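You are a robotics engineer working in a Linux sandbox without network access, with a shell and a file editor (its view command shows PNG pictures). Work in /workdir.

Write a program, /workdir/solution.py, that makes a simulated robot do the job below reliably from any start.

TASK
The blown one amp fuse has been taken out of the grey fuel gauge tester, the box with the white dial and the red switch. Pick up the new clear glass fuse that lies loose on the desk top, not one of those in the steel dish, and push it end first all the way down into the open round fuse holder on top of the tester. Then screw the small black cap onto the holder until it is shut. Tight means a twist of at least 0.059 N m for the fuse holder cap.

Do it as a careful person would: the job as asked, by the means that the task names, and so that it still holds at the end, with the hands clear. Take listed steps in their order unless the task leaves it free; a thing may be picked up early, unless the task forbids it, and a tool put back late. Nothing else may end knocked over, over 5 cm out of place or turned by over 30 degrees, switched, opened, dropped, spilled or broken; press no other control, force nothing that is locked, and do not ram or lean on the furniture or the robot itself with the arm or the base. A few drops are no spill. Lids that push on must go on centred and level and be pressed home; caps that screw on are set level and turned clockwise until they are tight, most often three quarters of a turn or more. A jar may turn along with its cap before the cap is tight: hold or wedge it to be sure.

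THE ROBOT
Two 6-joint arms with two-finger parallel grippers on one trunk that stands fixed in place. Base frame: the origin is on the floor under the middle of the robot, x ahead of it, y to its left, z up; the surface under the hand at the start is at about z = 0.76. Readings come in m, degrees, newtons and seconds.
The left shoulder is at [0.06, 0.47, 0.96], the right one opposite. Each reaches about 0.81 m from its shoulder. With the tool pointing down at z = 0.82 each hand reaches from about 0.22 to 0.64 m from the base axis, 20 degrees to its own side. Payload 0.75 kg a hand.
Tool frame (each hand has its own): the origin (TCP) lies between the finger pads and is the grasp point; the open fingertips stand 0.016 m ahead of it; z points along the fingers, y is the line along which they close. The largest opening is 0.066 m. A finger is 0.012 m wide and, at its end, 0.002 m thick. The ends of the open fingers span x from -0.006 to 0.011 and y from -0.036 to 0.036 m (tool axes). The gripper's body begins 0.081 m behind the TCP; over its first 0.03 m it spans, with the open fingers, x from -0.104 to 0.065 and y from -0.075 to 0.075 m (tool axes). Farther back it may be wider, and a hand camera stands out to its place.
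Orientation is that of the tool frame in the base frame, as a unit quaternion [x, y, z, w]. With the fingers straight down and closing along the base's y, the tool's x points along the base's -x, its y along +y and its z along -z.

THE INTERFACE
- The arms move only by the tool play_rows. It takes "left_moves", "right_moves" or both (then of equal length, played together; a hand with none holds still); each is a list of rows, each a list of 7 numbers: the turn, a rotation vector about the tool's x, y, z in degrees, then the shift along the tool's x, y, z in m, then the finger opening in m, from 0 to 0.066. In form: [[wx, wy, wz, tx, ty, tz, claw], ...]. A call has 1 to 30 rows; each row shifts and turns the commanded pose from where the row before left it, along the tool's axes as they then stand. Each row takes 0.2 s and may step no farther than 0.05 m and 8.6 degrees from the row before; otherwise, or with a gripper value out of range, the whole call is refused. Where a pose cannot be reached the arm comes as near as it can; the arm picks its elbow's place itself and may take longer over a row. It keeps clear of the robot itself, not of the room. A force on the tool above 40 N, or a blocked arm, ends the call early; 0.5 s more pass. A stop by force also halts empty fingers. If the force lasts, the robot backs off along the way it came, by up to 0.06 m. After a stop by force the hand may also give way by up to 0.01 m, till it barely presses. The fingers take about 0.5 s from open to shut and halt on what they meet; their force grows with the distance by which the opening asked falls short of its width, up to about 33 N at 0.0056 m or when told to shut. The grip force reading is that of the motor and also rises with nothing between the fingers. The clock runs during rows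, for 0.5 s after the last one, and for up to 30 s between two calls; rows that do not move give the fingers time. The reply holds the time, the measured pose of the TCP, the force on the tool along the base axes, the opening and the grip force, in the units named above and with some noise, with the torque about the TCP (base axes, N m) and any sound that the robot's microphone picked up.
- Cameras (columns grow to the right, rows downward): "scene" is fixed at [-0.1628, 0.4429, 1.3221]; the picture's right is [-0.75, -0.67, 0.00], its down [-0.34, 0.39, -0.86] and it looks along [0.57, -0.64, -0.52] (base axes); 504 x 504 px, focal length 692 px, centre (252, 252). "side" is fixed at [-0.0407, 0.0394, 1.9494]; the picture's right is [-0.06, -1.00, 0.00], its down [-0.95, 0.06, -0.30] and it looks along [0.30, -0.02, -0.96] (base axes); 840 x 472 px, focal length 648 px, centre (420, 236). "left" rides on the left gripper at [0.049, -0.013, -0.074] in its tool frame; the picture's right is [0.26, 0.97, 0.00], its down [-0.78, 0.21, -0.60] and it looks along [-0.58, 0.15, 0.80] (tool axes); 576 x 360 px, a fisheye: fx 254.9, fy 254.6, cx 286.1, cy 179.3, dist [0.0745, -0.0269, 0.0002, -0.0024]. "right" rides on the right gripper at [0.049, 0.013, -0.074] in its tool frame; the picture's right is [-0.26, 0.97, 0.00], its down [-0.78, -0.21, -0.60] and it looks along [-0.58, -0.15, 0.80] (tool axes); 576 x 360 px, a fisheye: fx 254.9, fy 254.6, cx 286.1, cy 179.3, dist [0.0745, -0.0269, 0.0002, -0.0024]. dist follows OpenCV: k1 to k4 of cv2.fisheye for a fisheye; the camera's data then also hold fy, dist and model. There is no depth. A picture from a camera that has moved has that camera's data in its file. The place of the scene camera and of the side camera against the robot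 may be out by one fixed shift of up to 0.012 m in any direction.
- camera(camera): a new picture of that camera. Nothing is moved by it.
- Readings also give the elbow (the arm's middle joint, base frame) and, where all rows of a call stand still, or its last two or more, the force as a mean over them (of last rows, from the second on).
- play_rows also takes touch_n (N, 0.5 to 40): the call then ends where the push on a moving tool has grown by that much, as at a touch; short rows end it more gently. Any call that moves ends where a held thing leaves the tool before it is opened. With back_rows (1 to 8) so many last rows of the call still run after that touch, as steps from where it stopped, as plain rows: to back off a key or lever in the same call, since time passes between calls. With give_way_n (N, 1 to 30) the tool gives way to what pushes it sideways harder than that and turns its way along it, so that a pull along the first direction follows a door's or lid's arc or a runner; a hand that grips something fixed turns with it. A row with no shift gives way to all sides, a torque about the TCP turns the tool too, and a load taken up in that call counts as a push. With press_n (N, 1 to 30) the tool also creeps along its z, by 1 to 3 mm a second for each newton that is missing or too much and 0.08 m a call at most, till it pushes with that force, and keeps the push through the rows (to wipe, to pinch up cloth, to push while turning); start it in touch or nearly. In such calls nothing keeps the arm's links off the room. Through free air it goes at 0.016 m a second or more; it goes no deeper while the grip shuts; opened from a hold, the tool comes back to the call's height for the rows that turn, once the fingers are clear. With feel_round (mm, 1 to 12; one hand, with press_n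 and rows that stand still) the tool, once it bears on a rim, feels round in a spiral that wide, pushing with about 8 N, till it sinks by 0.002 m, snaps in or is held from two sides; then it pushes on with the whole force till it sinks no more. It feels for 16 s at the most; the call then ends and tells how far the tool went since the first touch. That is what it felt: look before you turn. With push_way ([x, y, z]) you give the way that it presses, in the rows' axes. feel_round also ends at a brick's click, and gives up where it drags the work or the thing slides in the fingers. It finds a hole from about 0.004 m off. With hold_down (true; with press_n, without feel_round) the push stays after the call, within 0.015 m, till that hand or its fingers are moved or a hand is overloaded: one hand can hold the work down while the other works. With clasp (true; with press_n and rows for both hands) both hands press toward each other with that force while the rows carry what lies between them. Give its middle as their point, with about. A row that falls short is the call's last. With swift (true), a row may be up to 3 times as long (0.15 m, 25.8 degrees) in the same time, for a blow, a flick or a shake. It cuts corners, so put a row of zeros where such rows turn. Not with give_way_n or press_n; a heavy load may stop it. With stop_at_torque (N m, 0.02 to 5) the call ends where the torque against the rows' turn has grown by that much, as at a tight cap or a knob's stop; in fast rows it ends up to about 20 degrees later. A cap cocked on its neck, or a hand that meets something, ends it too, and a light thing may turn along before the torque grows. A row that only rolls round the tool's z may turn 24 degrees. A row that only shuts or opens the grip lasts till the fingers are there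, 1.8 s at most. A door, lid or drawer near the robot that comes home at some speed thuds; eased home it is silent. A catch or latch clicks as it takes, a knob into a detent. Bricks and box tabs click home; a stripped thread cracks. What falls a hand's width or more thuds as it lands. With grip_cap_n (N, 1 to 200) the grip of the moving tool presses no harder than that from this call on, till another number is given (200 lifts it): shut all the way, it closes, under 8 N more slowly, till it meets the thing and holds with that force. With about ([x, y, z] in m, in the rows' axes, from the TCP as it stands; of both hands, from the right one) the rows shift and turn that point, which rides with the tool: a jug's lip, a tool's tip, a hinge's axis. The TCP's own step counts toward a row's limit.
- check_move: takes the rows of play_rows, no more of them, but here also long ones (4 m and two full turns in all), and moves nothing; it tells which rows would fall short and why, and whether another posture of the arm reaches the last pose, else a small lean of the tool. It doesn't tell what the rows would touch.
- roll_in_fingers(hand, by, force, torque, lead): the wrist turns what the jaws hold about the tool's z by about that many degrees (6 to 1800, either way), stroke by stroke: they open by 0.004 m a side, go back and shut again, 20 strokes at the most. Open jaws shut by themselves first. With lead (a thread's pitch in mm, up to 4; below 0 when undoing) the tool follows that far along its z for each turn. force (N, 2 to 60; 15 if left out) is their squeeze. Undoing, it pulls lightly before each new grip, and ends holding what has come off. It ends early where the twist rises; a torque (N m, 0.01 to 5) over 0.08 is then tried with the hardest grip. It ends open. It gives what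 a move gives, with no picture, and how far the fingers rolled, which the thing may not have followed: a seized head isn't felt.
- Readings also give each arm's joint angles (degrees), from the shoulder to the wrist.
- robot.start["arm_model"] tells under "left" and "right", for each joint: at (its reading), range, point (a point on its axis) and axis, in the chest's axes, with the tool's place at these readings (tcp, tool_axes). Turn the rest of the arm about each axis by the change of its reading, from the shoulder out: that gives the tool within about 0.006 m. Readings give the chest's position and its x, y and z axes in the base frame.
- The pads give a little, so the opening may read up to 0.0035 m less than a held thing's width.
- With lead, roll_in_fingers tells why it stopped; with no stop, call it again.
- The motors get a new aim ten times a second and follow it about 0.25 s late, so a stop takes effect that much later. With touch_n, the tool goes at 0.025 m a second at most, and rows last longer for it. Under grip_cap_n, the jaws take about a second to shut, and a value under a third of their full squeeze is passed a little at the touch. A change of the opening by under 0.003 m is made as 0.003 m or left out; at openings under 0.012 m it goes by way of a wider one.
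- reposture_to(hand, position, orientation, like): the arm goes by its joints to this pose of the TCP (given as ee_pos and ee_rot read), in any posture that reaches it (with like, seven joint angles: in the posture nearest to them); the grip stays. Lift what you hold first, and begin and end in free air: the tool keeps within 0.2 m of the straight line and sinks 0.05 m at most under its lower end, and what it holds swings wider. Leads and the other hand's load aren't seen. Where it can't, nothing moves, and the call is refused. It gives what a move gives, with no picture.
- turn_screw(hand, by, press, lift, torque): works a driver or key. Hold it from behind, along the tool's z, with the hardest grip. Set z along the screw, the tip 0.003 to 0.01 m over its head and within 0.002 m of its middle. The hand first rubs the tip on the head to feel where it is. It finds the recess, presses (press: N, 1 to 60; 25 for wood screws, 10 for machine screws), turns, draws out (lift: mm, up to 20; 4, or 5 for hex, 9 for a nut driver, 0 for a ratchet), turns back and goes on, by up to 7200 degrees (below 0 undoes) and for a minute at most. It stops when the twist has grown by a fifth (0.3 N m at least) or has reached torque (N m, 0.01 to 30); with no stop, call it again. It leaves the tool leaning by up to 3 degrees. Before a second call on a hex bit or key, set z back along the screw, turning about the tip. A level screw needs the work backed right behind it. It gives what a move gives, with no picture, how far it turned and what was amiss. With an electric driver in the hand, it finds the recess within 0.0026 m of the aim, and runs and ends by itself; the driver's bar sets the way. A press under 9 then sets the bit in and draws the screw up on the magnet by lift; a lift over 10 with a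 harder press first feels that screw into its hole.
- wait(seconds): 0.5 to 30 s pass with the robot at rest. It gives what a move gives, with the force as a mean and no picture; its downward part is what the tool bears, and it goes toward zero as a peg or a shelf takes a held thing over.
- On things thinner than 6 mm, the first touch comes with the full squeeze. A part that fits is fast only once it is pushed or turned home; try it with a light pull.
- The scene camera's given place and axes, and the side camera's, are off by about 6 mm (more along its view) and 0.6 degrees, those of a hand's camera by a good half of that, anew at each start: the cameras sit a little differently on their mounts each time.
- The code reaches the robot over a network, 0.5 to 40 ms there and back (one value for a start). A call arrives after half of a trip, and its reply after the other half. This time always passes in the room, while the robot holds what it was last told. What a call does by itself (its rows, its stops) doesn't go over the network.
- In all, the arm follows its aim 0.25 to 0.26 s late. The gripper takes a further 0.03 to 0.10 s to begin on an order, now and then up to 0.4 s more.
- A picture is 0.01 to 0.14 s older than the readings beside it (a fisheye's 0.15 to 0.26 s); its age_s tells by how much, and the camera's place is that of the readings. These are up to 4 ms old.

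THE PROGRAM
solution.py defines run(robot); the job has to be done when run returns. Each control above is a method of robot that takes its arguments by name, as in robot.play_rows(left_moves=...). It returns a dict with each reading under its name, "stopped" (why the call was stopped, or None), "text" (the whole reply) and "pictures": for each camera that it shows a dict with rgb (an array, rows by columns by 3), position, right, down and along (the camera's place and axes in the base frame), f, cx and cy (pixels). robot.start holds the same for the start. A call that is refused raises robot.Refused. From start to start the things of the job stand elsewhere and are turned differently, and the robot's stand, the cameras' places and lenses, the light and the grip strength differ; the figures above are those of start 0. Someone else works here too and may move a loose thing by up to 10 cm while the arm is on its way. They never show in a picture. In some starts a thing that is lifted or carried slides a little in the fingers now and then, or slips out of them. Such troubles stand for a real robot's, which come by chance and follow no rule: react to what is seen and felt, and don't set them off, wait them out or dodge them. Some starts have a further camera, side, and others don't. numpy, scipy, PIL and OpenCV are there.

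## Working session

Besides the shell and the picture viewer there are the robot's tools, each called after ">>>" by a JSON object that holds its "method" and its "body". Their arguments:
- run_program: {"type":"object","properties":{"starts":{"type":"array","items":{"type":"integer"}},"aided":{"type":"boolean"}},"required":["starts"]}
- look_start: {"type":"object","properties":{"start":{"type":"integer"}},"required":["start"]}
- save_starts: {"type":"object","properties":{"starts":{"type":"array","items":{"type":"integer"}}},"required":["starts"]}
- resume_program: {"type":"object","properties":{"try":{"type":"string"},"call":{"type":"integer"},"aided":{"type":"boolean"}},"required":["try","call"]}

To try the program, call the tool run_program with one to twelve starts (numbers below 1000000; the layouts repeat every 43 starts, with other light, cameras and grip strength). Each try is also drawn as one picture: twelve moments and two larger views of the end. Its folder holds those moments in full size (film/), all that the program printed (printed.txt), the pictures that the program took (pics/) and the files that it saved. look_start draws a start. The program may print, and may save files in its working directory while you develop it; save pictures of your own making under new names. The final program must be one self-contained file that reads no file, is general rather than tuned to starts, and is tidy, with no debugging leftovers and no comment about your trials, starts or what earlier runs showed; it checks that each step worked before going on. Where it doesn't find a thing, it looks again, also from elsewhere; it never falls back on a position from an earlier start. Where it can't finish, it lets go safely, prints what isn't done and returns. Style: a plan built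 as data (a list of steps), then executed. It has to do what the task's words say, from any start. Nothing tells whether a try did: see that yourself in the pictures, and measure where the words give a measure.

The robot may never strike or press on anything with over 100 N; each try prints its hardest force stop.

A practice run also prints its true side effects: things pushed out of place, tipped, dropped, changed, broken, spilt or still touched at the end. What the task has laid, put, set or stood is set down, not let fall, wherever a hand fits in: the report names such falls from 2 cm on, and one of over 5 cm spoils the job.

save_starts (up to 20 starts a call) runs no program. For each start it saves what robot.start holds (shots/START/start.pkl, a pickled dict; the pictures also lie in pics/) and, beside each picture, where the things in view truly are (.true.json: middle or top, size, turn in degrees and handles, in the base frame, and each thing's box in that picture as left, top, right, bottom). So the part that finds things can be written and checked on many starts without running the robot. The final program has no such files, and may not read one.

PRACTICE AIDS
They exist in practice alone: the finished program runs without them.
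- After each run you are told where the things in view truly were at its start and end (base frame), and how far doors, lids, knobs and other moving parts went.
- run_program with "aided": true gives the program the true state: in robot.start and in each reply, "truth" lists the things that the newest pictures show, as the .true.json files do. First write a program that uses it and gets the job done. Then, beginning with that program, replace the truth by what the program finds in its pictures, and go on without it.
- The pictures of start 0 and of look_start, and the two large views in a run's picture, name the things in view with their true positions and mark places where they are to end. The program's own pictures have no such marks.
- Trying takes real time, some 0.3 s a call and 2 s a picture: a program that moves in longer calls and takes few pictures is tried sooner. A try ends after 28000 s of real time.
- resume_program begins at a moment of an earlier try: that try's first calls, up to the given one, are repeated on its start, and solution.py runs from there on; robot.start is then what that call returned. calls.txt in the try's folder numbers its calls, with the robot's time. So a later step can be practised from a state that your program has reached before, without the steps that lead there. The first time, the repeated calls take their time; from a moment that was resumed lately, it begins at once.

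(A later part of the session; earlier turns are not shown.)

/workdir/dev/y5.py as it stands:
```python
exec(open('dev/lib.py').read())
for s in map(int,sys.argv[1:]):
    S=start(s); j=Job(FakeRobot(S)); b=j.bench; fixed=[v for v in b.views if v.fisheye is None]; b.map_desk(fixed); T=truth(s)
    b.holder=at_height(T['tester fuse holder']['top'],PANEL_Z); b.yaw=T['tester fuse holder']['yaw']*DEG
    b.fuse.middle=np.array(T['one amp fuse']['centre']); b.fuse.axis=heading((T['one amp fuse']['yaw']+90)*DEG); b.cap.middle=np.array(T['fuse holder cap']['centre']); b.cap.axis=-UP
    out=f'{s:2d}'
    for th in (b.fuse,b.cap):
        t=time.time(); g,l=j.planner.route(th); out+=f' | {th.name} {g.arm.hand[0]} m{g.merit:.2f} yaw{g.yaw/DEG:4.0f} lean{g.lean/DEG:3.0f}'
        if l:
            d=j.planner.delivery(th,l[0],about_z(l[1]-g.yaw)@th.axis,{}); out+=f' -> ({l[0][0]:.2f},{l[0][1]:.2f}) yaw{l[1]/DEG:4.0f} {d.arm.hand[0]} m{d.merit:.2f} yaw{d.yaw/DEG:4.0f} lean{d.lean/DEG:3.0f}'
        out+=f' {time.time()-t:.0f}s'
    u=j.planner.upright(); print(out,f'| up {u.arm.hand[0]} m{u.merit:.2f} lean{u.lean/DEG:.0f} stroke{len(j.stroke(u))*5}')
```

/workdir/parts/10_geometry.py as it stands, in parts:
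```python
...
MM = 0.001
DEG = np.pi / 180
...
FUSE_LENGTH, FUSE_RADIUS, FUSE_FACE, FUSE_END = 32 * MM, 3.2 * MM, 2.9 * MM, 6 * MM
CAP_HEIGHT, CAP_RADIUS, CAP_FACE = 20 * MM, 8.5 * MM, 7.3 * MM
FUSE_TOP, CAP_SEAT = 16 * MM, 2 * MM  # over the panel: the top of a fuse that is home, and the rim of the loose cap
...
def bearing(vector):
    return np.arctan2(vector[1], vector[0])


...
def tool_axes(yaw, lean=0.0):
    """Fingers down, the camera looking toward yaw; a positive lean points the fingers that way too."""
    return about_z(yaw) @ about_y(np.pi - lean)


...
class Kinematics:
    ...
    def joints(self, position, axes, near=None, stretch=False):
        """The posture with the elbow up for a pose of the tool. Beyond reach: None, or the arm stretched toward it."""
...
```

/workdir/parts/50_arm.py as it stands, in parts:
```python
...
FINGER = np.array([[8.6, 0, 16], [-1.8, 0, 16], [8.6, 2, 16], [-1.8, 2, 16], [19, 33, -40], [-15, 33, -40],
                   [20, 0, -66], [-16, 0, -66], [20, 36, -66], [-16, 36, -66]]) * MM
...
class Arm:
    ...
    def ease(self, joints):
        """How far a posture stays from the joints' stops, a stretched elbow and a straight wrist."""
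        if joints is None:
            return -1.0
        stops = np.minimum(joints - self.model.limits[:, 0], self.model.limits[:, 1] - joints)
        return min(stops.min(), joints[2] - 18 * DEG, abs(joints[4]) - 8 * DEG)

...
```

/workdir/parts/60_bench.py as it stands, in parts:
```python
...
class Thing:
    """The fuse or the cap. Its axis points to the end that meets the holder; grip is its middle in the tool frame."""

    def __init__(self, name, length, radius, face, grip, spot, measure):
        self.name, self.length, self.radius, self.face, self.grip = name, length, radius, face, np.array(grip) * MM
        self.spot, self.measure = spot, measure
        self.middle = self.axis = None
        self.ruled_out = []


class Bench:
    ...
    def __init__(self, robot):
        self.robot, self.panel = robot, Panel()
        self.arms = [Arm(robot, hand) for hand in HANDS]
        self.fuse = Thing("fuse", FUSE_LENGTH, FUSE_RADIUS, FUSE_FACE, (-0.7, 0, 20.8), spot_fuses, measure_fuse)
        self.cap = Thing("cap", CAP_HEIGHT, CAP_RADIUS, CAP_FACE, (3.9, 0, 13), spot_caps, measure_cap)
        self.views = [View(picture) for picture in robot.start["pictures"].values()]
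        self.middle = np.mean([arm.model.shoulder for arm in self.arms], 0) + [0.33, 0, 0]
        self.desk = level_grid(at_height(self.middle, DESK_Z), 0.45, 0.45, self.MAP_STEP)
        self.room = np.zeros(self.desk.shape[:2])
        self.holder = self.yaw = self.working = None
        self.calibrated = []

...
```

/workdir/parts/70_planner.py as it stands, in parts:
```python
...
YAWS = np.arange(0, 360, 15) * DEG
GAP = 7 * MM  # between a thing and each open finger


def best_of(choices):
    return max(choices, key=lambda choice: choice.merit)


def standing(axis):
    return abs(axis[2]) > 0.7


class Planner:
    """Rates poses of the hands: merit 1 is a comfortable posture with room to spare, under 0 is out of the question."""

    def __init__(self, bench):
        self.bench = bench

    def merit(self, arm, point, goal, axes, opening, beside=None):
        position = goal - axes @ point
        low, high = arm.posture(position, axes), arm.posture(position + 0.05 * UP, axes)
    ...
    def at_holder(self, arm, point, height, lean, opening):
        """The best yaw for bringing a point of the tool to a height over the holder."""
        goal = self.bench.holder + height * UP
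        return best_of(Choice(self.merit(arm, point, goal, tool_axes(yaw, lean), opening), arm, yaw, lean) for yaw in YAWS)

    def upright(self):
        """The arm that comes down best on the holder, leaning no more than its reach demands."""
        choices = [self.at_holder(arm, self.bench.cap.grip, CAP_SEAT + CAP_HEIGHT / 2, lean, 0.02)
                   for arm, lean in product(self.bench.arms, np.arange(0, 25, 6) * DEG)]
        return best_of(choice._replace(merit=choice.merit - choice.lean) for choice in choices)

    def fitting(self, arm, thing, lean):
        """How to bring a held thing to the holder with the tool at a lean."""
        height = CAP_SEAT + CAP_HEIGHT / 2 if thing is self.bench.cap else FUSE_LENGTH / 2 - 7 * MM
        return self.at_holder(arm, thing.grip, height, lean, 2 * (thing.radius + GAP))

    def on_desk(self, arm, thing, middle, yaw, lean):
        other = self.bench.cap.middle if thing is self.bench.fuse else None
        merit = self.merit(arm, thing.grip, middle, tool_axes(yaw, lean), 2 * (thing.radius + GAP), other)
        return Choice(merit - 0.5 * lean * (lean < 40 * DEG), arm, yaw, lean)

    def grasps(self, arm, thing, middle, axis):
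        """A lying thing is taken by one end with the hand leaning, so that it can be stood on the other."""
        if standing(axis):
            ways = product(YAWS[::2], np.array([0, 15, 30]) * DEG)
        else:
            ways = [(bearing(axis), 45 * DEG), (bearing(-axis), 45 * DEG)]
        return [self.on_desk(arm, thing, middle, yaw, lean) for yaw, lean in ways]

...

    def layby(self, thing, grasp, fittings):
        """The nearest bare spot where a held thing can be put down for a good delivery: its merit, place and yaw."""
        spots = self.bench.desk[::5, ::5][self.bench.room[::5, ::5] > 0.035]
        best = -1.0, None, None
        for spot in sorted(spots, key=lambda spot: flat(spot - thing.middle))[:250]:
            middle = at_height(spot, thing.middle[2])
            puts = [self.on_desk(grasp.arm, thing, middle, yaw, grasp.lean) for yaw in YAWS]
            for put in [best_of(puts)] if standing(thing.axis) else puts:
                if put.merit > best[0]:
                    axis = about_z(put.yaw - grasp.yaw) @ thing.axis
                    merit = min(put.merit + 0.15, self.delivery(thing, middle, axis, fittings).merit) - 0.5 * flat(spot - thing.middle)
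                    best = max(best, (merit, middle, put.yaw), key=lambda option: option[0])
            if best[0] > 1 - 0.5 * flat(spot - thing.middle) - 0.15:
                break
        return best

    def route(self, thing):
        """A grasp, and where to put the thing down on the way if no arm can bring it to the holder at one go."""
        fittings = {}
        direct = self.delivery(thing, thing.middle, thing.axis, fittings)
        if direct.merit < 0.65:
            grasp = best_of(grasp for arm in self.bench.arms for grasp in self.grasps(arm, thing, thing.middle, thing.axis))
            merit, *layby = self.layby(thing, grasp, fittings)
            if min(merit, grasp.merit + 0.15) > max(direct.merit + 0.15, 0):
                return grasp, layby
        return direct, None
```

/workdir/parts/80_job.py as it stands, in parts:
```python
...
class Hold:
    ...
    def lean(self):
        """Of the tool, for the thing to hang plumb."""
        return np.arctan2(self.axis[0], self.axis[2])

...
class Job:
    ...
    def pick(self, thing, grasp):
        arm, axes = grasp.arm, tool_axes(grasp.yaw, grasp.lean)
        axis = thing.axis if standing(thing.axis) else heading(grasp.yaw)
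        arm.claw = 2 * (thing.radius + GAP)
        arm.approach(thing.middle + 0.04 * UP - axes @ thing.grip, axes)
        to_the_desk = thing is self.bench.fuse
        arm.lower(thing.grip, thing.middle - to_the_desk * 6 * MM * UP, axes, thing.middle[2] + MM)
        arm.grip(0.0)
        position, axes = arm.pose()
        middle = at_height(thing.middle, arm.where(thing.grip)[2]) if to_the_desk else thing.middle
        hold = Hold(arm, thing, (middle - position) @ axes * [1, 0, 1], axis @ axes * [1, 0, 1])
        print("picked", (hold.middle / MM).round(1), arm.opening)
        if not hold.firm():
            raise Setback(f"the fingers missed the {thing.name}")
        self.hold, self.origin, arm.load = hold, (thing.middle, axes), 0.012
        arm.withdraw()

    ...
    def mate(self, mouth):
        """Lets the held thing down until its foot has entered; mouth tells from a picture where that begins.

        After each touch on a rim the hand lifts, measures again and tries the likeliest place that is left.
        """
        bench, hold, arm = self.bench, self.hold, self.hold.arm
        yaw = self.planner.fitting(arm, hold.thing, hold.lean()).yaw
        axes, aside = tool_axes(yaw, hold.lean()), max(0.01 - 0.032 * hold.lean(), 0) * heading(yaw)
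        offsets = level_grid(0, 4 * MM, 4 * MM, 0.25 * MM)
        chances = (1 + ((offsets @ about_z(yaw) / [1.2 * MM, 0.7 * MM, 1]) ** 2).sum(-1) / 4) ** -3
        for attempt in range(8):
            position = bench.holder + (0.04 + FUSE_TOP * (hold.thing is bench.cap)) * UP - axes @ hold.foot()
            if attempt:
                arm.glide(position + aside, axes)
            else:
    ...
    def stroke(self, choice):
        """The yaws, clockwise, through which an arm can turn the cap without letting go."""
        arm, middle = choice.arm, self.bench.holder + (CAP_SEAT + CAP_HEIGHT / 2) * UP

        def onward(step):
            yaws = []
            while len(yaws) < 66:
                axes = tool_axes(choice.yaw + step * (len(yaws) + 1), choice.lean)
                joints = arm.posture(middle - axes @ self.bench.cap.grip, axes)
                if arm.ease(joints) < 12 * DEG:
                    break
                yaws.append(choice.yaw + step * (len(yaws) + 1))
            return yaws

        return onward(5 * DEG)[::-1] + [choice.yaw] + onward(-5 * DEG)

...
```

```bash
cd /workdir; python3 - <<'EOF'
s=open('parts/60_bench.py').read()
s=s.replace('''    """The fuse or the cap. Its axis points to the end that meets the holder; grip is its middle in the tool frame."""

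    def __init__(self, name, length, radius, face, grip, spot, measure):
        self.name, self.length, self.radius, self.face, self.grip = name, length, radius, face, np.array(grip) * MM
''','''    """The fuse or the cap. Its axis points to the end that meets the holder; face is the radius of the other end."""

    def __init__(self, name, length, radius, face, spot, measure):
        self.name, self.length, self.radius, self.face = name, length, radius, face
''')
s=s.replace("(-0.7, 0, 20.8), ","").replace("(3.9, 0, 13), ","")
open('parts/60_bench.py','w').write(s)

s=open('parts/70_planner.py').read()
s=s.replace('''GAP = 7 * MM  # between a thing and each open finger
''','''GAP = 7 * MM  # between a thing and each open finger
PADS = np.array([3.9, 0, 13]) * MM
CAP_MIDDLE = CAP_SEAT + CAP_HEIGHT / 2
''')
s=s.replace('''class Planner:''','''def grip_point(thing, lean):
    """A thing's middle in the tool frame. The fuse is thin, so the fingertips go right down to the desk."""
    if thing.name == "cap":
        return PADS
    return FINGER[0] + np.array([5 * MM + 6.4 * MM * lean, 0, FUSE_RADIUS]) @ tool_axes(0, lean)


class Planner:''')
s=s.replace("self.at_holder(arm, self.bench.cap.grip, CAP_SEAT + CAP_HEIGHT / 2, lean, 0.02)","self.at_holder(arm, PADS, CAP_MIDDLE, lean, 0.02)").replace("choice.merit - choice.lean","choice.merit - 2.5 * choice.lean")
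s=s.replace('''    def fitting(self, arm, thing, lean):
        """How to bring a held thing to the holder with the tool at a lean."""
        height = CAP_SEAT + CAP_HEIGHT / 2 if thing is self.bench.cap else FUSE_LENGTH / 2 - 7 * MM
        return self.at_holder(arm, thing.grip, height, lean, 2 * (thing.radius + GAP))
''','''    def fitting(self, arm, thing, point, lean):
        """How to bring a thing that is held at a point to the holder, with the tool at a lean."""
        height = CAP_MIDDLE if thing is self.bench.cap else FUSE_LENGTH / 2 - 7 * MM
        return self.at_holder(arm, point, height, lean, 2 * (thing.radius + GAP))
''')
s=s.replace("self.merit(arm, thing.grip, middle,","self.merit(arm, grip_point(thing, lean), middle,")
s=s.replace("merit - 0.5 * lean * (lean < 40 * DEG)","merit - 0.4 * lean")
i=s.index('    def grasps('); j=s.index('    def layby(')
s=s[:i]+'''    def grasps(self, arm, thing, middle, axis, leans):
        yaws = YAWS[::2] if standing(axis) else [bearing(axis), bearing(-axis)]
        return [self.on_desk(arm, thing, middle, yaw, lean * DEG) for yaw, lean in product(yaws, leans)]

    def delivery(self, thing, middle, axis, fittings):
        """The best grasp with which an arm also gets a thing to the holder; fittings keeps what has been rated.

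        A lying thing is taken with the hand leaning one way, and stood on end by leaning it the other way.
        """
        choices = []
        leans, tipping = ((0, 15, 30), 0) if standing(axis) else ((45,), np.pi / 2)
        for arm in self.bench.arms:
            for grasp in self.grasps(arm, thing, middle, axis, leans):
                key = arm, grasp.lean - tipping
                if key not in fittings:
                    fittings[key] = self.fitting(arm, thing, grip_point(thing, grasp.lean), key[1]).merit
                choices.append(grasp._replace(merit=min(grasp.merit + 0.2 * tipping, fittings[key])))
        return best_of(choices)

'''+s[j:]
s=s.replace("self.grasps(arm, thing, thing.middle, thing.axis))","self.grasps(arm, thing, thing.middle, thing.axis, (0, 15, 30, 45)))")
open('parts/70_planner.py','w').write(s)

s=open('parts/80_job.py').read()
s=s.replace('''        arm, axes = grasp.arm, tool_axes(grasp.yaw, grasp.lean)
        axis =''','''        arm, axes, point = grasp.arm, tool_axes(grasp.yaw, grasp.lean), grip_point(thing, grasp.lean)
        axis =''').replace("thing.grip","point")
s=s.replace("fitting(arm, hold.thing, hold.lean())","fitting(arm, hold.thing, hold.middle, hold.lean())")
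s=s.replace("self.bench.cap.grip","PADS").replace("cap.grip","PADS").replace("(CAP_SEAT + CAP_HEIGHT / 2)","CAP_MIDDLE").replace("CAP_SEAT + CAP_HEIGHT / 2","CAP_MIDDLE")
open('parts/80_job.py','w').write(s)
s=open('parts/50_arm.py').read()
s=s.replace("joints[2] - 18 * DEG,","0.8 * (joints[2] - 18 * DEG),")
open('parts/50_arm.py','w').write(s)
EOF
python3 dev/y5.py $(seq 0 29)
```

```text
 0 | fuse r m1.00 yaw-180 lean  0 -> (0.26,-0.11) yaw  75 l m0.75 yaw-105 lean 45 3s | cap r m0.88 yaw  60 lean 15 0s | up l m1.00 lean0 stroke330
 1 | fuse r m0.66 yaw   0 lean 45 0s | cap r m0.88 yaw  60 lean 15 -> (0.30,-0.03) yaw  60 l m0.89 yaw 300 lean 15 2s | up l m1.00 lean0 stroke325
 2 | fuse r m0.87 yaw   0 lean 45 0s | cap r m0.89 yaw  30 lean 15 0s | up l m1.00 lean0 stroke330
 3 | fuse r m0.87 yaw   0 lean 45 0s | cap r m0.72 yaw  90 lean 30 0s | up l m1.00 lean0 stroke325
 4 | fuse r m0.70 yaw   0 lean 45 0s | cap r m0.89 yaw  30 lean 15 0s | up l m1.00 lean0 stroke325
 5 | fuse r m0.78 yaw   0 lean 45 0s | cap r m0.72 yaw  90 lean 30 0s | up l m0.84 lean0 stroke330
 6 | fuse r m0.57 yaw   0 lean 45 3s | cap r m0.97 yaw   0 lean  0 0s | up l m1.00 lean0 stroke330
 7 | fuse r m0.80 yaw   0 lean 45 0s | cap r m0.72 yaw  90 lean 30 0s | up l m0.82 lean0 stroke330
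 8 | fuse r m0.96 yaw-180 lean  0 -> (0.34,-0.07) yaw 150 l m0.77 yaw -30 lean 45 2s | cap r m0.88 yaw  60 lean 15 0s | up l m1.00 lean0 stroke330
 9 | fuse r m1.00 yaw-180 lean  0 -> (0.32,-0.03) yaw 345 l m0.86 yaw -15 lean 45 2s | cap r m0.89 yaw  30 lean 15 -> (0.32,-0.03) yaw  60 l m0.83 yaw 270 lean 15 3s | up l m1.00 lean0 stroke325
10 | fuse l m-0.29 yaw   0 lean 45 2s | cap r m0.54 yaw   0 lean 30 2s | up l m1.00 lean0 stroke330
11 | fuse r m0.15 yaw-180 lean 15 -> (0.36,-0.13) yaw 105 r m0.88 yaw 105 lean 45 0s | cap r m0.89 yaw  30 lean 15 0s | up l m1.00 lean0 stroke325
12 | fuse r m0.81 yaw   0 lean 45 0s | cap r m0.72 yaw  90 lean 30 0s | up l m0.99 lean0 stroke330
13 | fuse r m0.85 yaw   0 lean 45 0s | cap r m0.83 yaw   0 lean 15 0s | up l m1.00 lean0 stroke330
14 | fuse r m0.58 yaw   0 lean 45 2s | cap r m0.88 yaw  60 lean 15 -> (0.28,-0.05) yaw  90 l m0.84 yaw 270 lean 15 1s | up l m1.00 lean0 stroke325
15 | fuse r m0.80 yaw   0 lean 45 0s | cap r m0.88 yaw  60 lean 15 0s | up l m0.99 lean0 stroke325
16 | fuse r m0.87 yaw   0 lean 45 0s | cap r m0.89 yaw  30 lean 15 0s | up r m0.32 lean6 stroke105
17 | fuse r m0.87 yaw   0 lean 45 0s | cap r m0.89 yaw  30 lean 15 0s | up l m1.00 lean0 stroke325
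18 | fuse r m0.85 yaw   0 lean 45 0s | cap r m0.83 yaw   0 lean 15 0s | up l m1.00 lean0 stroke325
19 | fuse r m0.85 yaw   0 lean 45 0s | cap r m0.72 yaw   0 lean 30 0s | up l m1.00 lean0 stroke330
20 | fuse r m0.73 yaw   0 lean 45 0s | cap r m0.87 yaw  30 lean 15 0s | up l m1.00 lean0 stroke325
21 | fuse r m0.53 yaw   0 lean 30 -> (0.34,-0.07) yaw 330 l m0.77 yaw -30 lean 45 1s | cap r m0.64 yaw  60 lean 30 -> (0.38,0.01) yaw  90 l m0.89 yaw 300 lean 15 0s | up l m1.00 lean0 stroke330
22 | fuse r m0.35 yaw-180 lean  0 -> (0.32,-0.01) yaw 165 l m0.88 yaw -15 lean 45 0s | cap r m0.64 yaw  60 lean 30 2s | up l m0.74 lean0 stroke325
23 | fuse r m1.00 yaw-180 lean  0 -> (0.32,-0.03) yaw 345 l m0.86 yaw -15 lean 45 1s | cap r m0.89 yaw  30 lean 15 -> (0.34,-0.01) yaw  60 l m0.89 yaw 300 lean 15 2s | up l m1.00 lean0 stroke330
24 | fuse r m0.86 yaw   0 lean 45 0s | cap r m0.72 yaw  90 lean 30 0s | up l m1.00 lean0 stroke325
25 | fuse r m0.87 yaw   0 lean 45 0s | cap r m0.72 yaw  90 lean 30 0s | up l m1.00 lean0 stroke325
26 | fuse l m-0.27 yaw-135 lean 45 0s | cap l m1.00 yaw   0 lean  0 0s | up l m1.00 lean0 stroke325
27 | fuse r m1.00 yaw-180 lean  0 -> (0.32,-0.03) yaw 345 l m0.86 yaw -15 lean 45 0s | cap r m0.88 yaw  60 lean 15 -> (0.36,-0.01) yaw  60 l m0.88 yaw 300 lean 15 1s | up l m1.00 lean0 stroke330
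28 | fuse r m1.00 yaw   0 lean  0 -> (0.28,-0.07) yaw  75 l m0.87 yaw-105 lean 45 2s | cap r m1.00 yaw   0 lean  0 -> (0.32,-0.03) yaw 135 l m0.89 yaw 300 lean 15 3s | up l m1.00 lean0 stroke325
29 | fuse r m0.73 yaw   0 lean 45 0s | cap r m0.73 yaw 120 lean 30 0s | up l m0.77 lean0 stroke325
```

```bash
cd /workdir && ls && wc -l parts/* && cat parts/10_geometry.py parts/20_views.py
```

```text
__pycache__
dev
parts
pics
runs
shots
solution.py
start0
tools_truth.py
view
  167 parts/10_geometry.py
   84 parts/20_views.py
  117 parts/30_panel.py
  109 parts/40_finders.py
  207 parts/50_arm.py
  190 parts/60_bench.py
  112 parts/70_planner.py
  282 parts/80_job.py
 1268 total
"""Puts the new fuse into the fuel gauge tester and screws the holder's cap on.

Each arm first calibrates itself on the tester's printed panel, because the motor readings are degrees off.
Fuse and cap are then measured with the hand cameras, and are passed from arm to arm by way of the desk
where one arm cannot reach both them and the holder. Lengths are in metres, angles in radians.
"""
from collections import namedtuple
from itertools import product

import cv2
import numpy as np
from scipy.spatial.transform import Rotation

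MM = 0.001
DEG = np.pi / 180
UP = np.array([0.0, 0.0, 1.0])
HANDS = ("left", "right")

DESK_Z = 0.76
PANEL_Z = DESK_Z + 0.05
FUSE_LENGTH, FUSE_RADIUS, FUSE_FACE, FUSE_END = 32 * MM, 3.2 * MM, 2.9 * MM, 6 * MM
CAP_HEIGHT, CAP_RADIUS, CAP_FACE = 20 * MM, 8.5 * MM, 7.3 * MM
FUSE_TOP, CAP_SEAT = 16 * MM, 2 * MM  # over the panel: the top of a fuse that is home, and the rim of the loose cap
SAFE_Z = DESK_Z + 0.11
WIDE_OPEN = 0.066


class Setback(Exception):
    """A step did not work out, but may be tried again."""


class Undone(Setback):
    """What the step before should have left is not there."""


# ---------------------------------------------------------------- geometry

def turn(vector):
    return cv2.Rodrigues(np.asarray(vector, float))[0]


def turn_between(start, end):
    """Rotation vector, in base axes, that takes one orientation to another."""
    return Rotation.from_matrix(end @ start.T).as_rotvec()


def about_y(angle):
    c, s = np.cos(angle), np.sin(angle)
    return np.array([[c, 0, s], [0, 1, 0], [-s, 0, c]])


def about_z(angle):
    c, s = np.cos(angle), np.sin(angle)
    return np.array([[c, -s, 0], [s, c, 0], [0, 0, 1]])


def heading(yaw):
    return np.array([np.cos(yaw), np.sin(yaw), 0.0])


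def bearing(vector):
    return np.arctan2(vector[1], vector[0])


def wrapped(angle):
    return (angle + np.pi) % (2 * np.pi) - np.pi


def flat(vector):
    return np.hypot(vector[..., 0], vector[..., 1])


def at_height(point, z):
    return np.array([point[0], point[1], z])


def tool_axes(yaw, lean=0.0):
    """Fingers down, the camera looking toward yaw; a positive lean points the fingers that way too."""
    return about_z(yaw) @ about_y(np.pi - lean)


def level_grid(centre, half_x, half_y, step):
    """Points of a level rectangle, as rows (along y) by columns (along x)."""
    nx, ny = round(half_x / step), round(half_y / step)
    x, y = np.meshgrid(np.arange(-nx, nx + 1) * step, np.arange(-ny, ny + 1) * step)
    return np.stack([x, y, np.zeros_like(x)], -1) + centre


def fit(errors, spread, start=None, rounds=8):
    """Robust least squares. Errors come as rows in units of their noise; spread is the parameters' own doubt."""
    x = np.zeros(len(spread)) if start is None else np.array(start, float)
    for _ in range(rounds):
        e = errors(x)
        size = np.linalg.norm(e, axis=-1, keepdims=True)
        weight = (1 + (size / max(2, 2 * np.median(size) if size.size else 0)) ** 2) ** -0.5
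        slopes = np.array([((errors(x + 1e-6 * unit) - e) * weight).ravel() * 1e6 for unit in np.eye(len(x))])
        change = np.linalg.solve(slopes @ slopes.T + np.diag(spread ** -2.0), slopes @ (e * weight).ravel() + x / spread ** 2)
        x -= change
        if np.abs(change).max() < 2e-5:
            break
    return x


# ---------------------------------------------------------------- the arms' kinematics

class Kinematics:
    """Waist, shoulder, elbow and a three-joint wrist, with the angles of the left arm mirrored."""

    UPPER_ARM = np.array([0.05955, 0.0, 0.3])
    FOREARM, HAND = 0.3, 0.1997
    USED = [0, 1, 3, 4, 5, 6]

    def __init__(self, hand, start):
        model = start["arm_model"][hand]
        self.sense = np.array([1, 1, 1, 1, 1, 1] if hand == "right" else [-1, 1, 1, -1, 1, -1])
        self.shoulder = np.array(start["chest position"]).round(3) + model["point"][1]
        self.limits = np.sort(np.array(model["range"])[self.USED] * self.sense[:, None]) * DEG

    def from_reading(self, angles):
        return np.array(angles)[self.USED] * self.sense * DEG

    def to_reading(self, joints):
        return np.insert(joints * self.sense / DEG, 2, 0.0).tolist()

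    def links(self, q):
        """Elbow, wrist, and the axes of the forearm and of the tool."""
        upper = about_z(q[0]) @ about_y(q[1])
        fore = upper @ about_y(q[2])
        elbow = self.shoulder + upper @ self.UPPER_ARM
        return elbow, elbow + fore[:, 2] * self.FOREARM, fore, fore @ about_z(q[3]) @ about_y(q[4]) @ about_z(q[5])

    def pose(self, q):
        _, wrist, _, axes = self.links(q)
        return wrist + axes[:, 2] * self.HAND, axes

    def slopes(self, q):
        """For each joint, how the tool shifts and turns with it."""
        elbow, wrist, fore, axes = self.links(q)
        spindles = np.array([UP, fore[:, 1], fore[:, 1], fore[:, 2], fore @ heading(q[3] + np.pi / 2), axes[:, 2]])
        pivots = np.array([self.shoulder, self.shoulder, elbow, wrist, wrist, wrist])
        return np.c_[np.cross(spindles, wrist + axes[:, 2] * self.HAND - pivots), spindles]

    def levers(self, q):
        """Lever arms of the hand's weight about elbow, forearm and wrist, which the links sag with."""
        elbow, wrist, fore, axes = self.links(q)
        weight = wrist + 0.08 * axes[:, 2] - 0.015 * axes[:, 0]
        pitch = fore @ heading(q[3] + np.pi / 2)
        return np.array([(weight - point) @ [axis[1], -axis[0], 0]
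                         for point, axis in ((elbow, fore[:, 1]), (wrist, fore[:, 2]), (wrist, pitch))])

    def joints(self, position, axes, near=None, stretch=False):
        """The posture with the elbow up for a pose of the tool. Beyond reach: None, or the arm stretched toward it."""
        wrist = position - axes[:, 2] * self.HAND - self.shoulder
        upper, crank = np.linalg.norm(self.UPPER_ARM), np.arctan2(self.UPPER_ARM[0], self.UPPER_ARM[2])
        cosine = (wrist @ wrist - upper ** 2 - self.FOREARM ** 2) / (2 * upper * self.FOREARM)
        if abs(cosine) > 1 and not stretch:
            return None
        cosine = np.clip(cosine, -1, 1)
        bend, waist = np.arccos(cosine), bearing(wrist)
        lift = np.arctan2(flat(wrist), wrist[2]) - np.arctan2(self.FOREARM * np.sin(bend), upper + self.FOREARM * cosine)
        m = (about_z(waist) @ about_y(lift + bend)).T @ axes
        postures = [np.array([waist, lift - crank, bend + crank, np.arctan2(s * m[1, 2], s * m[0, 2]),
                              s * np.arccos(np.clip(m[2, 2], -1, 1)), np.arctan2(s * m[2, 1], -s * m[2, 0])])
                    for s in (1, -1)]
        return postures[0] if near is None else min(postures, key=lambda q: np.abs(q - near).sum())


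# ---------------------------------------------------------------- pictures

class View:
    """A picture and where it was taken from."""

    def __init__(self, picture):
        self.rgb = np.asarray(picture["rgb"], np.float32)
        self.focal = np.array([picture["f"], picture.get("fy", picture["f"])])
        self.centre = np.array([picture["cx"], picture["cy"]])
        self.fisheye = np.array(picture["dist"]) if picture.get("model") == "fisheye" else None
        self.position = np.array(picture["position"], float)
        self.axes = Rotation.from_matrix(np.array([picture[k] for k in ("right", "down", "along")]).T).as_matrix()
        self.clear = np.ones(self.rgb.shape[:2], np.uint8)
        if self.fisheye is not None:
            rows, columns = np.indices(self.clear.shape)
            self.clear[np.hypot(columns - self.centre[0], rows - self.centre[1]) > 1.08 * self.focal[0]] = 0

    def project(self, local):
        """Pixels of points that are given in the camera's own axes."""
        if self.fisheye is None:
            return self.centre + self.focal * local[..., :2] / np.maximum(local[..., 2:], 1e-6)
        radius = flat(local)[..., None] + 1e-12
        angle = np.minimum(np.arctan2(radius, local[..., 2:]), 1.5)
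        bent = angle * np.polyval(np.r_[self.fisheye[::-1], 1], angle ** 2)
        return self.centre + self.focal * local[..., :2] * bent / radius

    def pixels(self, points):
        return self.project((points - self.position) @ self.axes)

    def sample(self, points, image=None):
        """Colours at a grid of points in the room, and which of them the picture shows."""
        where = np.clip(self.pixels(points), -9, 9999).astype(np.float32)
        colours = cv2.remap(self.rgb if image is None else image, where, None, cv2.INTER_LINEAR,
                            borderMode=cv2.BORDER_REPLICATE)
        return colours, cv2.remap(self.clear, where, None, cv2.INTER_NEAREST) > 0

    def outline(self, points):
        """The convex outline of a body in the picture."""
        return cv2.convexHull(np.clip(self.pixels(points), -3000, 3000).astype(np.float32))[:, 0]

    def hide(self, points, margin=4):
        """Marks the part of the picture that a convex body covers."""
        outline = self.outline(points).round().astype(np.int32)
        cv2.fillConvexPoly(self.clear, outline, 0)
        cv2.polylines(self.clear, [outline], True, 0, 2 * margin)

    def contrast(self, points):
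        """How strong an edge runs along the outline of a convex body."""
        ring = self.outline(points)
        ring = np.r_[ring, ring[:1]]
        run = np.r_[0, np.cumsum(flat(np.diff(ring, axis=0)))]
        ring = np.stack([np.interp(np.linspace(0, run[-1], 120, endpoint=False), run, c) for c in ring.T], -1)
        along = np.roll(ring, 1, 0) - np.roll(ring, -1, 0)
        across = along[:, ::-1] * [1, -1] / flat(along)[:, None]
        where = np.array([ring + across, ring - across], np.float32)
        sides = np.log(cv2.remap(self.rgb, where, None, cv2.INTER_LINEAR) + 12)
        return np.tanh(np.linalg.norm(sides[0] - sides[1], axis=-1) / 0.6).mean()

    def settle(self, body, reach, step):
        """Slides a body, a function of two offsets, to where its outline fits best: contrast and offsets."""
        offsets = np.zeros(2)
        for half, stride in ((reach, step), (step, step / 4)):
            grid = level_grid(0, half, half, stride)[..., :2] + offsets
            scores = np.array([[self.contrast(body(cell)) for cell in row] for row in grid])
            offsets = grid[np.unravel_index(np.argmax(scores), scores.shape)]
        return scores.max(), offsets


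def blurred(image, sigma):
    return cv2.GaussianBlur(image, (0, 0), sigma)


def summit(scores):
    """Height of a score map's peak and its offset (x, y) from the middle, between the cells."""
    y, x = np.unravel_index(np.argmax(scores), scores.shape)
    if not (0 < y < scores.shape[0] - 1 and 0 < x < scores.shape[1] - 1):
        return -1.0, np.zeros(2)
    m = scores[y - 1:y + 2, x - 1:x + 2].astype(float)
    mixed = (m[2, 2] + m[0, 0] - m[2, 0] - m[0, 2]) / 4
    bend = -np.array([[m[1, 2] + m[1, 0] - 2 * m[1, 1], mixed], [mixed, m[2, 1] + m[0, 1] - 2 * m[1, 1]]])
    shift = np.linalg.lstsq(bend, [(m[1, 2] - m[1, 0]) / 2, (m[2, 1] - m[0, 1]) / 2], rcond=None)[0]
    return m[1, 1], np.array([x, y]) - (np.array(scores.shape[::-1]) - 1) / 2 + np.clip(shift, -1, 1)
```

```bash
cd /workdir && cat parts/30_panel.py parts/40_finders.py
```

```text
# ---------------------------------------------------------------- the tester

class Panel:
    """A drawing of the tester's top. Its table is in mm from the fuse holder, with x away from the dial."""

    STEP = 0.25 * MM
    MIDDLE = np.array([-51.0, 18.0, 0.0]) * MM
    GLYPHS = {"F": "00 06 46,03 33", "E": "40 00 06 46,03 43", "L": "06 00 40", "U": "06 01 10 30 41 46",
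              "S": "01 10 30 41 42 04 05 16 36 45", "N": "00 06 40 46", "O": "01 05 16 36 45 41 30 10 01",
              "D": "00 06 26 44 42 20 00", "R": "00 06 36 45 44 33 03,23 40", "A": "00 26 40,12 32",
              "1": "05 26 20,00 40", "2": "05 16 36 45 44 00 40", "/": "00 46"}
    # text, grey, bottom and top, left and right of each letter
    LABELS = [("FUSE1A", 215, (-18.8, -15.0), (-9.7, -7.0, -5.8, -2.7, -1.4, 2.0, 3.4, 6.3, 9.4, 12.1, 13.0, 16.6)),
              ("ONOFF", 215, (-18.5, -14.8), (-54.8, -51.1, -49.7, -46.5, -41.1, -37.5, -36.1, -32.6, -32.0, -29.0)),
              ("SENDER", 215, (46.3, 49.8),
               (-49.7, -46.8, -45.5, -42.7, -41.4, -38.7, -37.2, -34.0, -32.7, -29.9, -28.6, -25.7)),
              ("FUEL", 70, (-1.4, 1.8), (-96.5, -94.3, -93.1, -90.4, -89.0, -86.7, -85.0, -83.1)),
              ("1/2", 70, (26.5, 29.5), (-92.6, -90.8, -89.8, -89.3, -88.3, -86.5)),
              ("F", 50, (19.0, 23.6), (-76.9, -73.7)),
              ("E", 50, (19.2, 23.6), (-105.4, -102.1))]
    DISCS = [((-89.6, 18.8), 31, 60), ((-89.6, 18.8), 28, 210), ((-90, 9.3), 2.9, 50), ((-40.8, 24.2), 3, 35),
             ((0, 0), 9, 50), ((0, 0), 4.2, 20)]
    TICKS = [(-89.5, 34.2, -89.4, 38.1), (-78.8, 32.0, -77.3, 35.4), (-70.4, 25.1, -67.4, 27.6),
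             (-100.0, 32.0, -101.5, 35.5), (-90.0, 9.3, -111.5, 28.0)]
    # x, y, z, half width and half height of the marks that are tracked
    MARKS = np.array([(-6.5, -17, 0, 5.5, 4.5), (2.5, -17, 0, 5, 4.5), (13, -17, 0, 5.5, 4.5), (-50.5, -16.5, 0, 6.5, 4.5),
                      (-35, -16.5, 0, 8, 4.5), (-45.5, 48, 0, 7, 4.5), (-32, 48, 0, 7, 4.5), (-90, 0, 0.2, 9, 4),
                      (-89.5, 28, 0.2, 5.5, 4), (-75.5, 21.5, 0.2, 4, 4.5), (-89.5, 36, 0.2, 3, 4),
                      (-78, 33.5, 0.2, 3.5, 4), (-100.75, 33.5, 0.2, 3.5, 4), (-90, 9.25, 2, 4.5, 4.5)]) * MM

    def __init__(self):
        self.corner = level_grid(self.MIDDLE, 0.095, 0.095, self.STEP)[0, 0, :2]
        self.image = np.full((761, 761, 3), (135, 80, 40), np.uint8)
        cv2.rectangle(self.image, *self.cells((-124.5, -23), (22.5, 59.5)), (85, 85, 80), -1, cv2.LINE_AA, 4)
        cv2.rectangle(self.image, *self.cells((-21.5, 29.5), (7.5, 50)), (25, 25, 25), -1, cv2.LINE_AA, 4)
        cv2.rectangle(self.image, *self.cells((-50.7, -6.4), (-30.5, 6.2)), (170, 40, 30), -1, cv2.LINE_AA, 4)
        for middle, radius, grey in self.DISCS:
            cv2.circle(self.image, *self.cells(middle), round(16 * radius * MM / self.STEP), (grey,) * 3, -1, cv2.LINE_AA, 4)
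        for tick in self.TICKS:
            self.stroke([tick[:2], tick[2:]], 50)
        for text, grey, (bottom, top), edges in self.LABELS:
            for letter, left, right in zip(text, edges[::2], edges[1::2]):
                for line in self.GLYPHS[letter].split(","):
                    self.stroke([(left + (right - left) * int(x) / 4, bottom + (top - bottom) * int(y) / 6)
                                 for x, y in line.split()], grey)
        self.image = self.image.astype(np.float32)
        soft = blurred(self.image[..., 1], 2.0)
        self.patches = [self.sample(level_grid(m[:3], m[3], m[4], self.STEP), soft) for m in self.MARKS]

    def cells(self, *points):
        return [tuple(int(v) for v in np.round(16 * (np.array(p) * MM - self.corner) / self.STEP)) for p in points]

    def stroke(self, points, grey):
        cv2.polylines(self.image, [np.array(self.cells(*points), np.int32)], False, (grey,) * 3, 2, cv2.LINE_AA, 4)

    def sample(self, points, image):
        return cv2.remap(image, ((points[..., :2] - self.corner) / self.STEP).astype(np.float32), None,
                         cv2.INTER_LINEAR, borderMode=cv2.BORDER_REPLICATE)

    @staticmethod
    def pattern(colours, shown, step):
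        """Local contrast of brightness and of redness, which hardly depends on the light."""
        logs = np.log(colours + 15)
        both = np.dstack([logs[..., 1], 1.5 * (logs[..., 0] - logs[..., 1])])
        weight = shown[..., None].astype(np.float32)
        around = blurred(both * weight, 0.008 / step) / (blurred(weight, 0.008 / step)[..., None] + 1e-3)
        return np.clip(both - around, -0.5, 0.5) * weight

    def search(self, view, middle, reach, yaws, step):
        """The best match of the whole panel with its middle near a point: score, holder's place and yaw."""
        colours, shown = view.sample(level_grid(at_height(middle, PANEL_Z), reach + 0.086, reach + 0.086, step / 2))
        colours, shown = blurred(colours, 0.8)[::2, ::2], shown[::2, ::2]
        seen, drawing = self.pattern(colours, shown, step), blurred(self.image, 0.5 * step / self.STEP)
        energy, offsets, best = (seen ** 2).sum(-1), level_grid(0, 0.086, 0.086, step), (0.0, None, None)
        for yaw in yaws:
            local = offsets @ about_z(yaw)
            inside = ((np.abs(local[..., 0]) < 0.075) & (np.abs(local[..., 1]) < 0.042)).astype(np.float32)
            wanted = self.pattern(self.sample(local + self.MIDDLE, drawing), inside > 0, step)
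            power = (wanted ** 2).sum()
            score, offset = summit(cv2.matchTemplate(seen, wanted, cv2.TM_CCORR)
                                   / np.sqrt(power * (cv2.matchTemplate(energy, inside, cv2.TM_CCORR) + 0.1 * power)))
            if score > best[0]:
                best = score, at_height(middle, PANEL_Z) + np.r_[offset * step, 0] - about_z(yaw) @ self.MIDDLE, yaw
        return best

    def match(self, view, holder, axes, slack):
        """The marks that are found within slack of where they should be: their panel points and pixels."""
        green, points, pixels = np.ascontiguousarray(view.rgb[..., 1]), [], []
        for mark, patch in zip(self.MARKS, self.patches):
            window, shown = view.sample(level_grid(mark[:3], mark[3] + slack, mark[4] + slack, self.STEP) @ axes.T + holder, green)
            score, offset = summit(cv2.matchTemplate(window, patch, cv2.TM_CCOEFF_NORMED))
            x, y = np.round(offset + slack / self.STEP).astype(int)
            if score > 0.68 and shown[y:y + patch.shape[0], x:x + patch.shape[1]].all():
                points.append(mark[:3])
                pixels.append(view.pixels(axes @ (mark[:3] + np.r_[offset * self.STEP, 0]) + holder))
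        return np.reshape(points, (-1, 3)), np.reshape(pixels, (-1, 2))

    def follow(self, view, holder, yaw, doubt):
        """Locks onto the marks from a rough guess. Returns the holder's place, the panel's axes, points and pixels."""
        spread = np.r_[[doubt] * 3, [4 * doubt] * 3]

        def placed(x):
            axes = turn(x[3:]) @ about_z(yaw)
            return holder + x[:3] + (about_z(yaw) - axes) @ self.MIDDLE, axes

        def errors(x):
            place, axes = placed(x)
            return view.pixels(points @ axes.T + place) - pixels

        x = np.zeros(6)
        for slack, noise in ((4 * MM, 1.0), (2 * MM, 0.4), (1 * MM, 0.2)):
            points, pixels = self.match(view, *placed(x), slack)
            x = fit(lambda x: errors(x) / noise, spread, x)
        good = flat(errors(x)) < 0.7
        return *placed(x), points[good], pixels[good]


# ---------------------------------------------------------------- fuse and cap

def cylinder(middle, axis, radius, length):
    """Points on the two rims of a cylinder."""
    across = np.cross(axis, np.eye(3)[np.argmin(np.abs(axis))])
    across /= np.linalg.norm(across)
    angles = np.arange(32)[:, None] * np.pi / 16
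    rim = radius * (np.cos(angles) * across + np.sin(angles) * np.cross(axis, across))
    return middle + np.r_[rim - axis * length / 2, rim + axis * length / 2]


def unlike_wood(view, points, step, span):
    """How grey (0 to 1) and how dark each point of a level grid is against the wood within a span round it."""
    colours, shown = view.sample(points)
    logs = np.log(colours + 6)
    maps = np.dstack([logs[..., 0] - logs[..., 2] + 0.5, logs[..., 0] - 2, logs[..., 0]])
    usual = cv2.medianBlur(np.clip(maps * 70, 0, 255).astype(np.uint8), round(span / step) // 2 * 2 + 1) / 70
    warmth = usual[..., 0] - 0.5
    grey = (usual[..., 0] - maps[..., 0]) / np.maximum(warmth, 0.45)
    return grey.astype(np.float32), (usual[..., 1] - maps[..., 1]).astype(np.float32), warmth, shown


def bare_wood(view, points, step):
    """For each point of a level grid, how far round it a picture shows nothing but desk top."""
    colours, shown = view.sample(points)
    logs = np.log(blurred(colours, 0.7) + 6)
    tint = np.dstack([logs[..., :1] - logs[..., 1:], logs[..., 0] - 2.8])
    warm = shown & (tint[..., 1] > 0.4) & (tint[..., 2] > 0.8)
    if not warm.any():
        return np.zeros(shown.shape)
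    wood = shown & (np.abs(tint / np.median(tint[warm], 0) - 1) < 0.6).all(-1)
    return cv2.distanceTransform(np.pad(wood, 1).astype(np.uint8), cv2.DIST_L2, 3)[1:-1, 1:-1] * step


def peaks(scores, least, apart, most=4):
    """Row and column of the highest cells of a map that lie some cells apart."""
    scores, found = scores.copy(), []
    while len(found) < most and scores.max() > least:
        y, x = np.unravel_index(np.argmax(scores), scores.shape)
        found.append((y, x))
        cv2.circle(scores, (int(x), int(y)), round(apart), 0, -1)
    return found


def spot_fuses(view, middle, reach, step):
    """Pairs of metal ends with bare wood all round, best first: score, middle and direction."""
    points = level_grid(at_height(middle, DESK_Z + FUSE_RADIUS), reach + 0.03, reach + 0.03, step)
    grey, dark, warmth, shown = unlike_wood(view, points, step, 0.021)
    metal = blurred(grey * (shown & (warmth > 0.2)), 1.6 * MM / step)
    clutter = np.where(shown, np.abs(blurred(grey, MM / step)) + 0.2 * np.abs(dark) + (warmth < 0.2), 0.15).astype(np.float32)
    offsets, half = level_grid(0, 0.028, 0.028, step), (FUSE_LENGTH - FUSE_END) / 2
    yaws, scores = np.arange(0, 180, 7.5) * DEG, []
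    for yaw in yaws:
        along = heading(yaw)
        ends = [cv2.warpAffine(metal, np.c_[np.eye(2), side * half / step * along[:2]], metal.shape[::-1]) for side in (1, -1)]
        gap = flat(offsets - np.clip(offsets @ along, -half, half)[..., None] * along)
        ring = ((gap > 8 * MM) & (gap < 14 * MM)).astype(np.float32)
        scores.append(np.minimum(*ends) - 2 * np.sqrt(np.abs(cv2.filter2D(clutter ** 2, -1, ring / ring.sum()))))
    best, which = np.max(scores, 0), np.argmax(scores, 0)
    return [(best[cell], points[cell], heading(yaws[which[cell]])) for cell in peaks(best, 0.02, 0.02 / step)]


def spot_caps(view, middle, reach, step):
    """Dark or grey patches of the cap's size with bare wood all round, best first: score, middle and direction."""
    points = level_grid(at_height(middle, DESK_Z + CAP_HEIGHT / 2), reach + 0.04, reach + 0.04, step)
    grey, dark, warmth, shown = unlike_wood(view, points, step, 0.055)
    black = np.clip(np.maximum(grey, dark), 0, 1) * shown
    clutter = np.where(shown, np.maximum(black, (warmth < 0.1) & (view.sample(points)[0][..., 0] < 200)), 0.3).astype(np.float32)
    body = np.zeros((2 * round(0.06 / step) + 1,) * 2, np.float32)
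    found = []
    for cell in peaks(blurred(black, 4 * MM / step) - 1.5 * blurred(clutter, 20 * MM / step), 0.2, 0.02 / step, 8):
        rims = cylinder(points[cell], UP, CAP_RADIUS, CAP_HEIGHT) - view.position
        shade = rims * (points[cell] - view.position)[2] / rims[:, 2:] + view.position - points[cell]
        corners = cv2.convexHull((shade[:, :2] / step + len(body) // 2).round().astype(np.int32))
        inside = cv2.fillConvexPoly(0 * body, corners, 1)
        gap = cv2.distanceTransform((inside == 0).astype(np.uint8), cv2.DIST_L2, 3) * step
        ring = ((gap > 2 * MM) & (gap < 10 * MM)).astype(np.float32)
        scores = cv2.filter2D(black, -1, inside / inside.sum()) - 2 * cv2.filter2D(clutter, -1, ring / ring.sum())
        scores[flat(points - points[cell]) > 0.01] = 0
        found += [(scores[best], points[best], -UP) for best in peaks(scores, 0.15, 1, 1)]
    return sorted(found, key=lambda item: -item[0])


def measure_fuse(view, middle, reach):
    """Middle and direction of a fuse that lies near a point, or None."""
    found = spot_fuses(view, middle, reach, 0.8 * MM)
    if not found or found[0][0] < 0.12:
        return None
    _, middle, along = found[0]
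    ends = []
    for side in (1, -1):
        guess = middle + side * along * (FUSE_LENGTH - FUSE_END) / 2
        points = level_grid(guess, 0.018, 0.018, 0.4 * MM)
        grey = unlike_wood(view, points, 0.4 * MM, 0.021)[0]
        weight = np.clip(grey - 0.25, 0, 0.3) * (flat(points - guess) < 6 * MM) + 1e-6
        ends.append((points * weight[..., None]).sum((0, 1)) / weight.sum())
    return np.mean(ends, 0), heading(bearing(ends[0] - ends[1]))


def measure_cap(view, middle, reach):
    """Middle and direction of a cap that stands near a point, or None."""
    found = spot_caps(view, middle, reach, 1.2 * MM)
    if not found or found[0][0] < 0.3:
        return None
    middle = found[0][1]
    contrast, offset = view.settle(lambda xy: cylinder(middle + np.r_[xy, 0], UP, CAP_RADIUS, CAP_HEIGHT), 4 * MM, 0.6 * MM)
    return (middle + np.r_[offset, 0], -UP) if contrast > 0.4 else None
```

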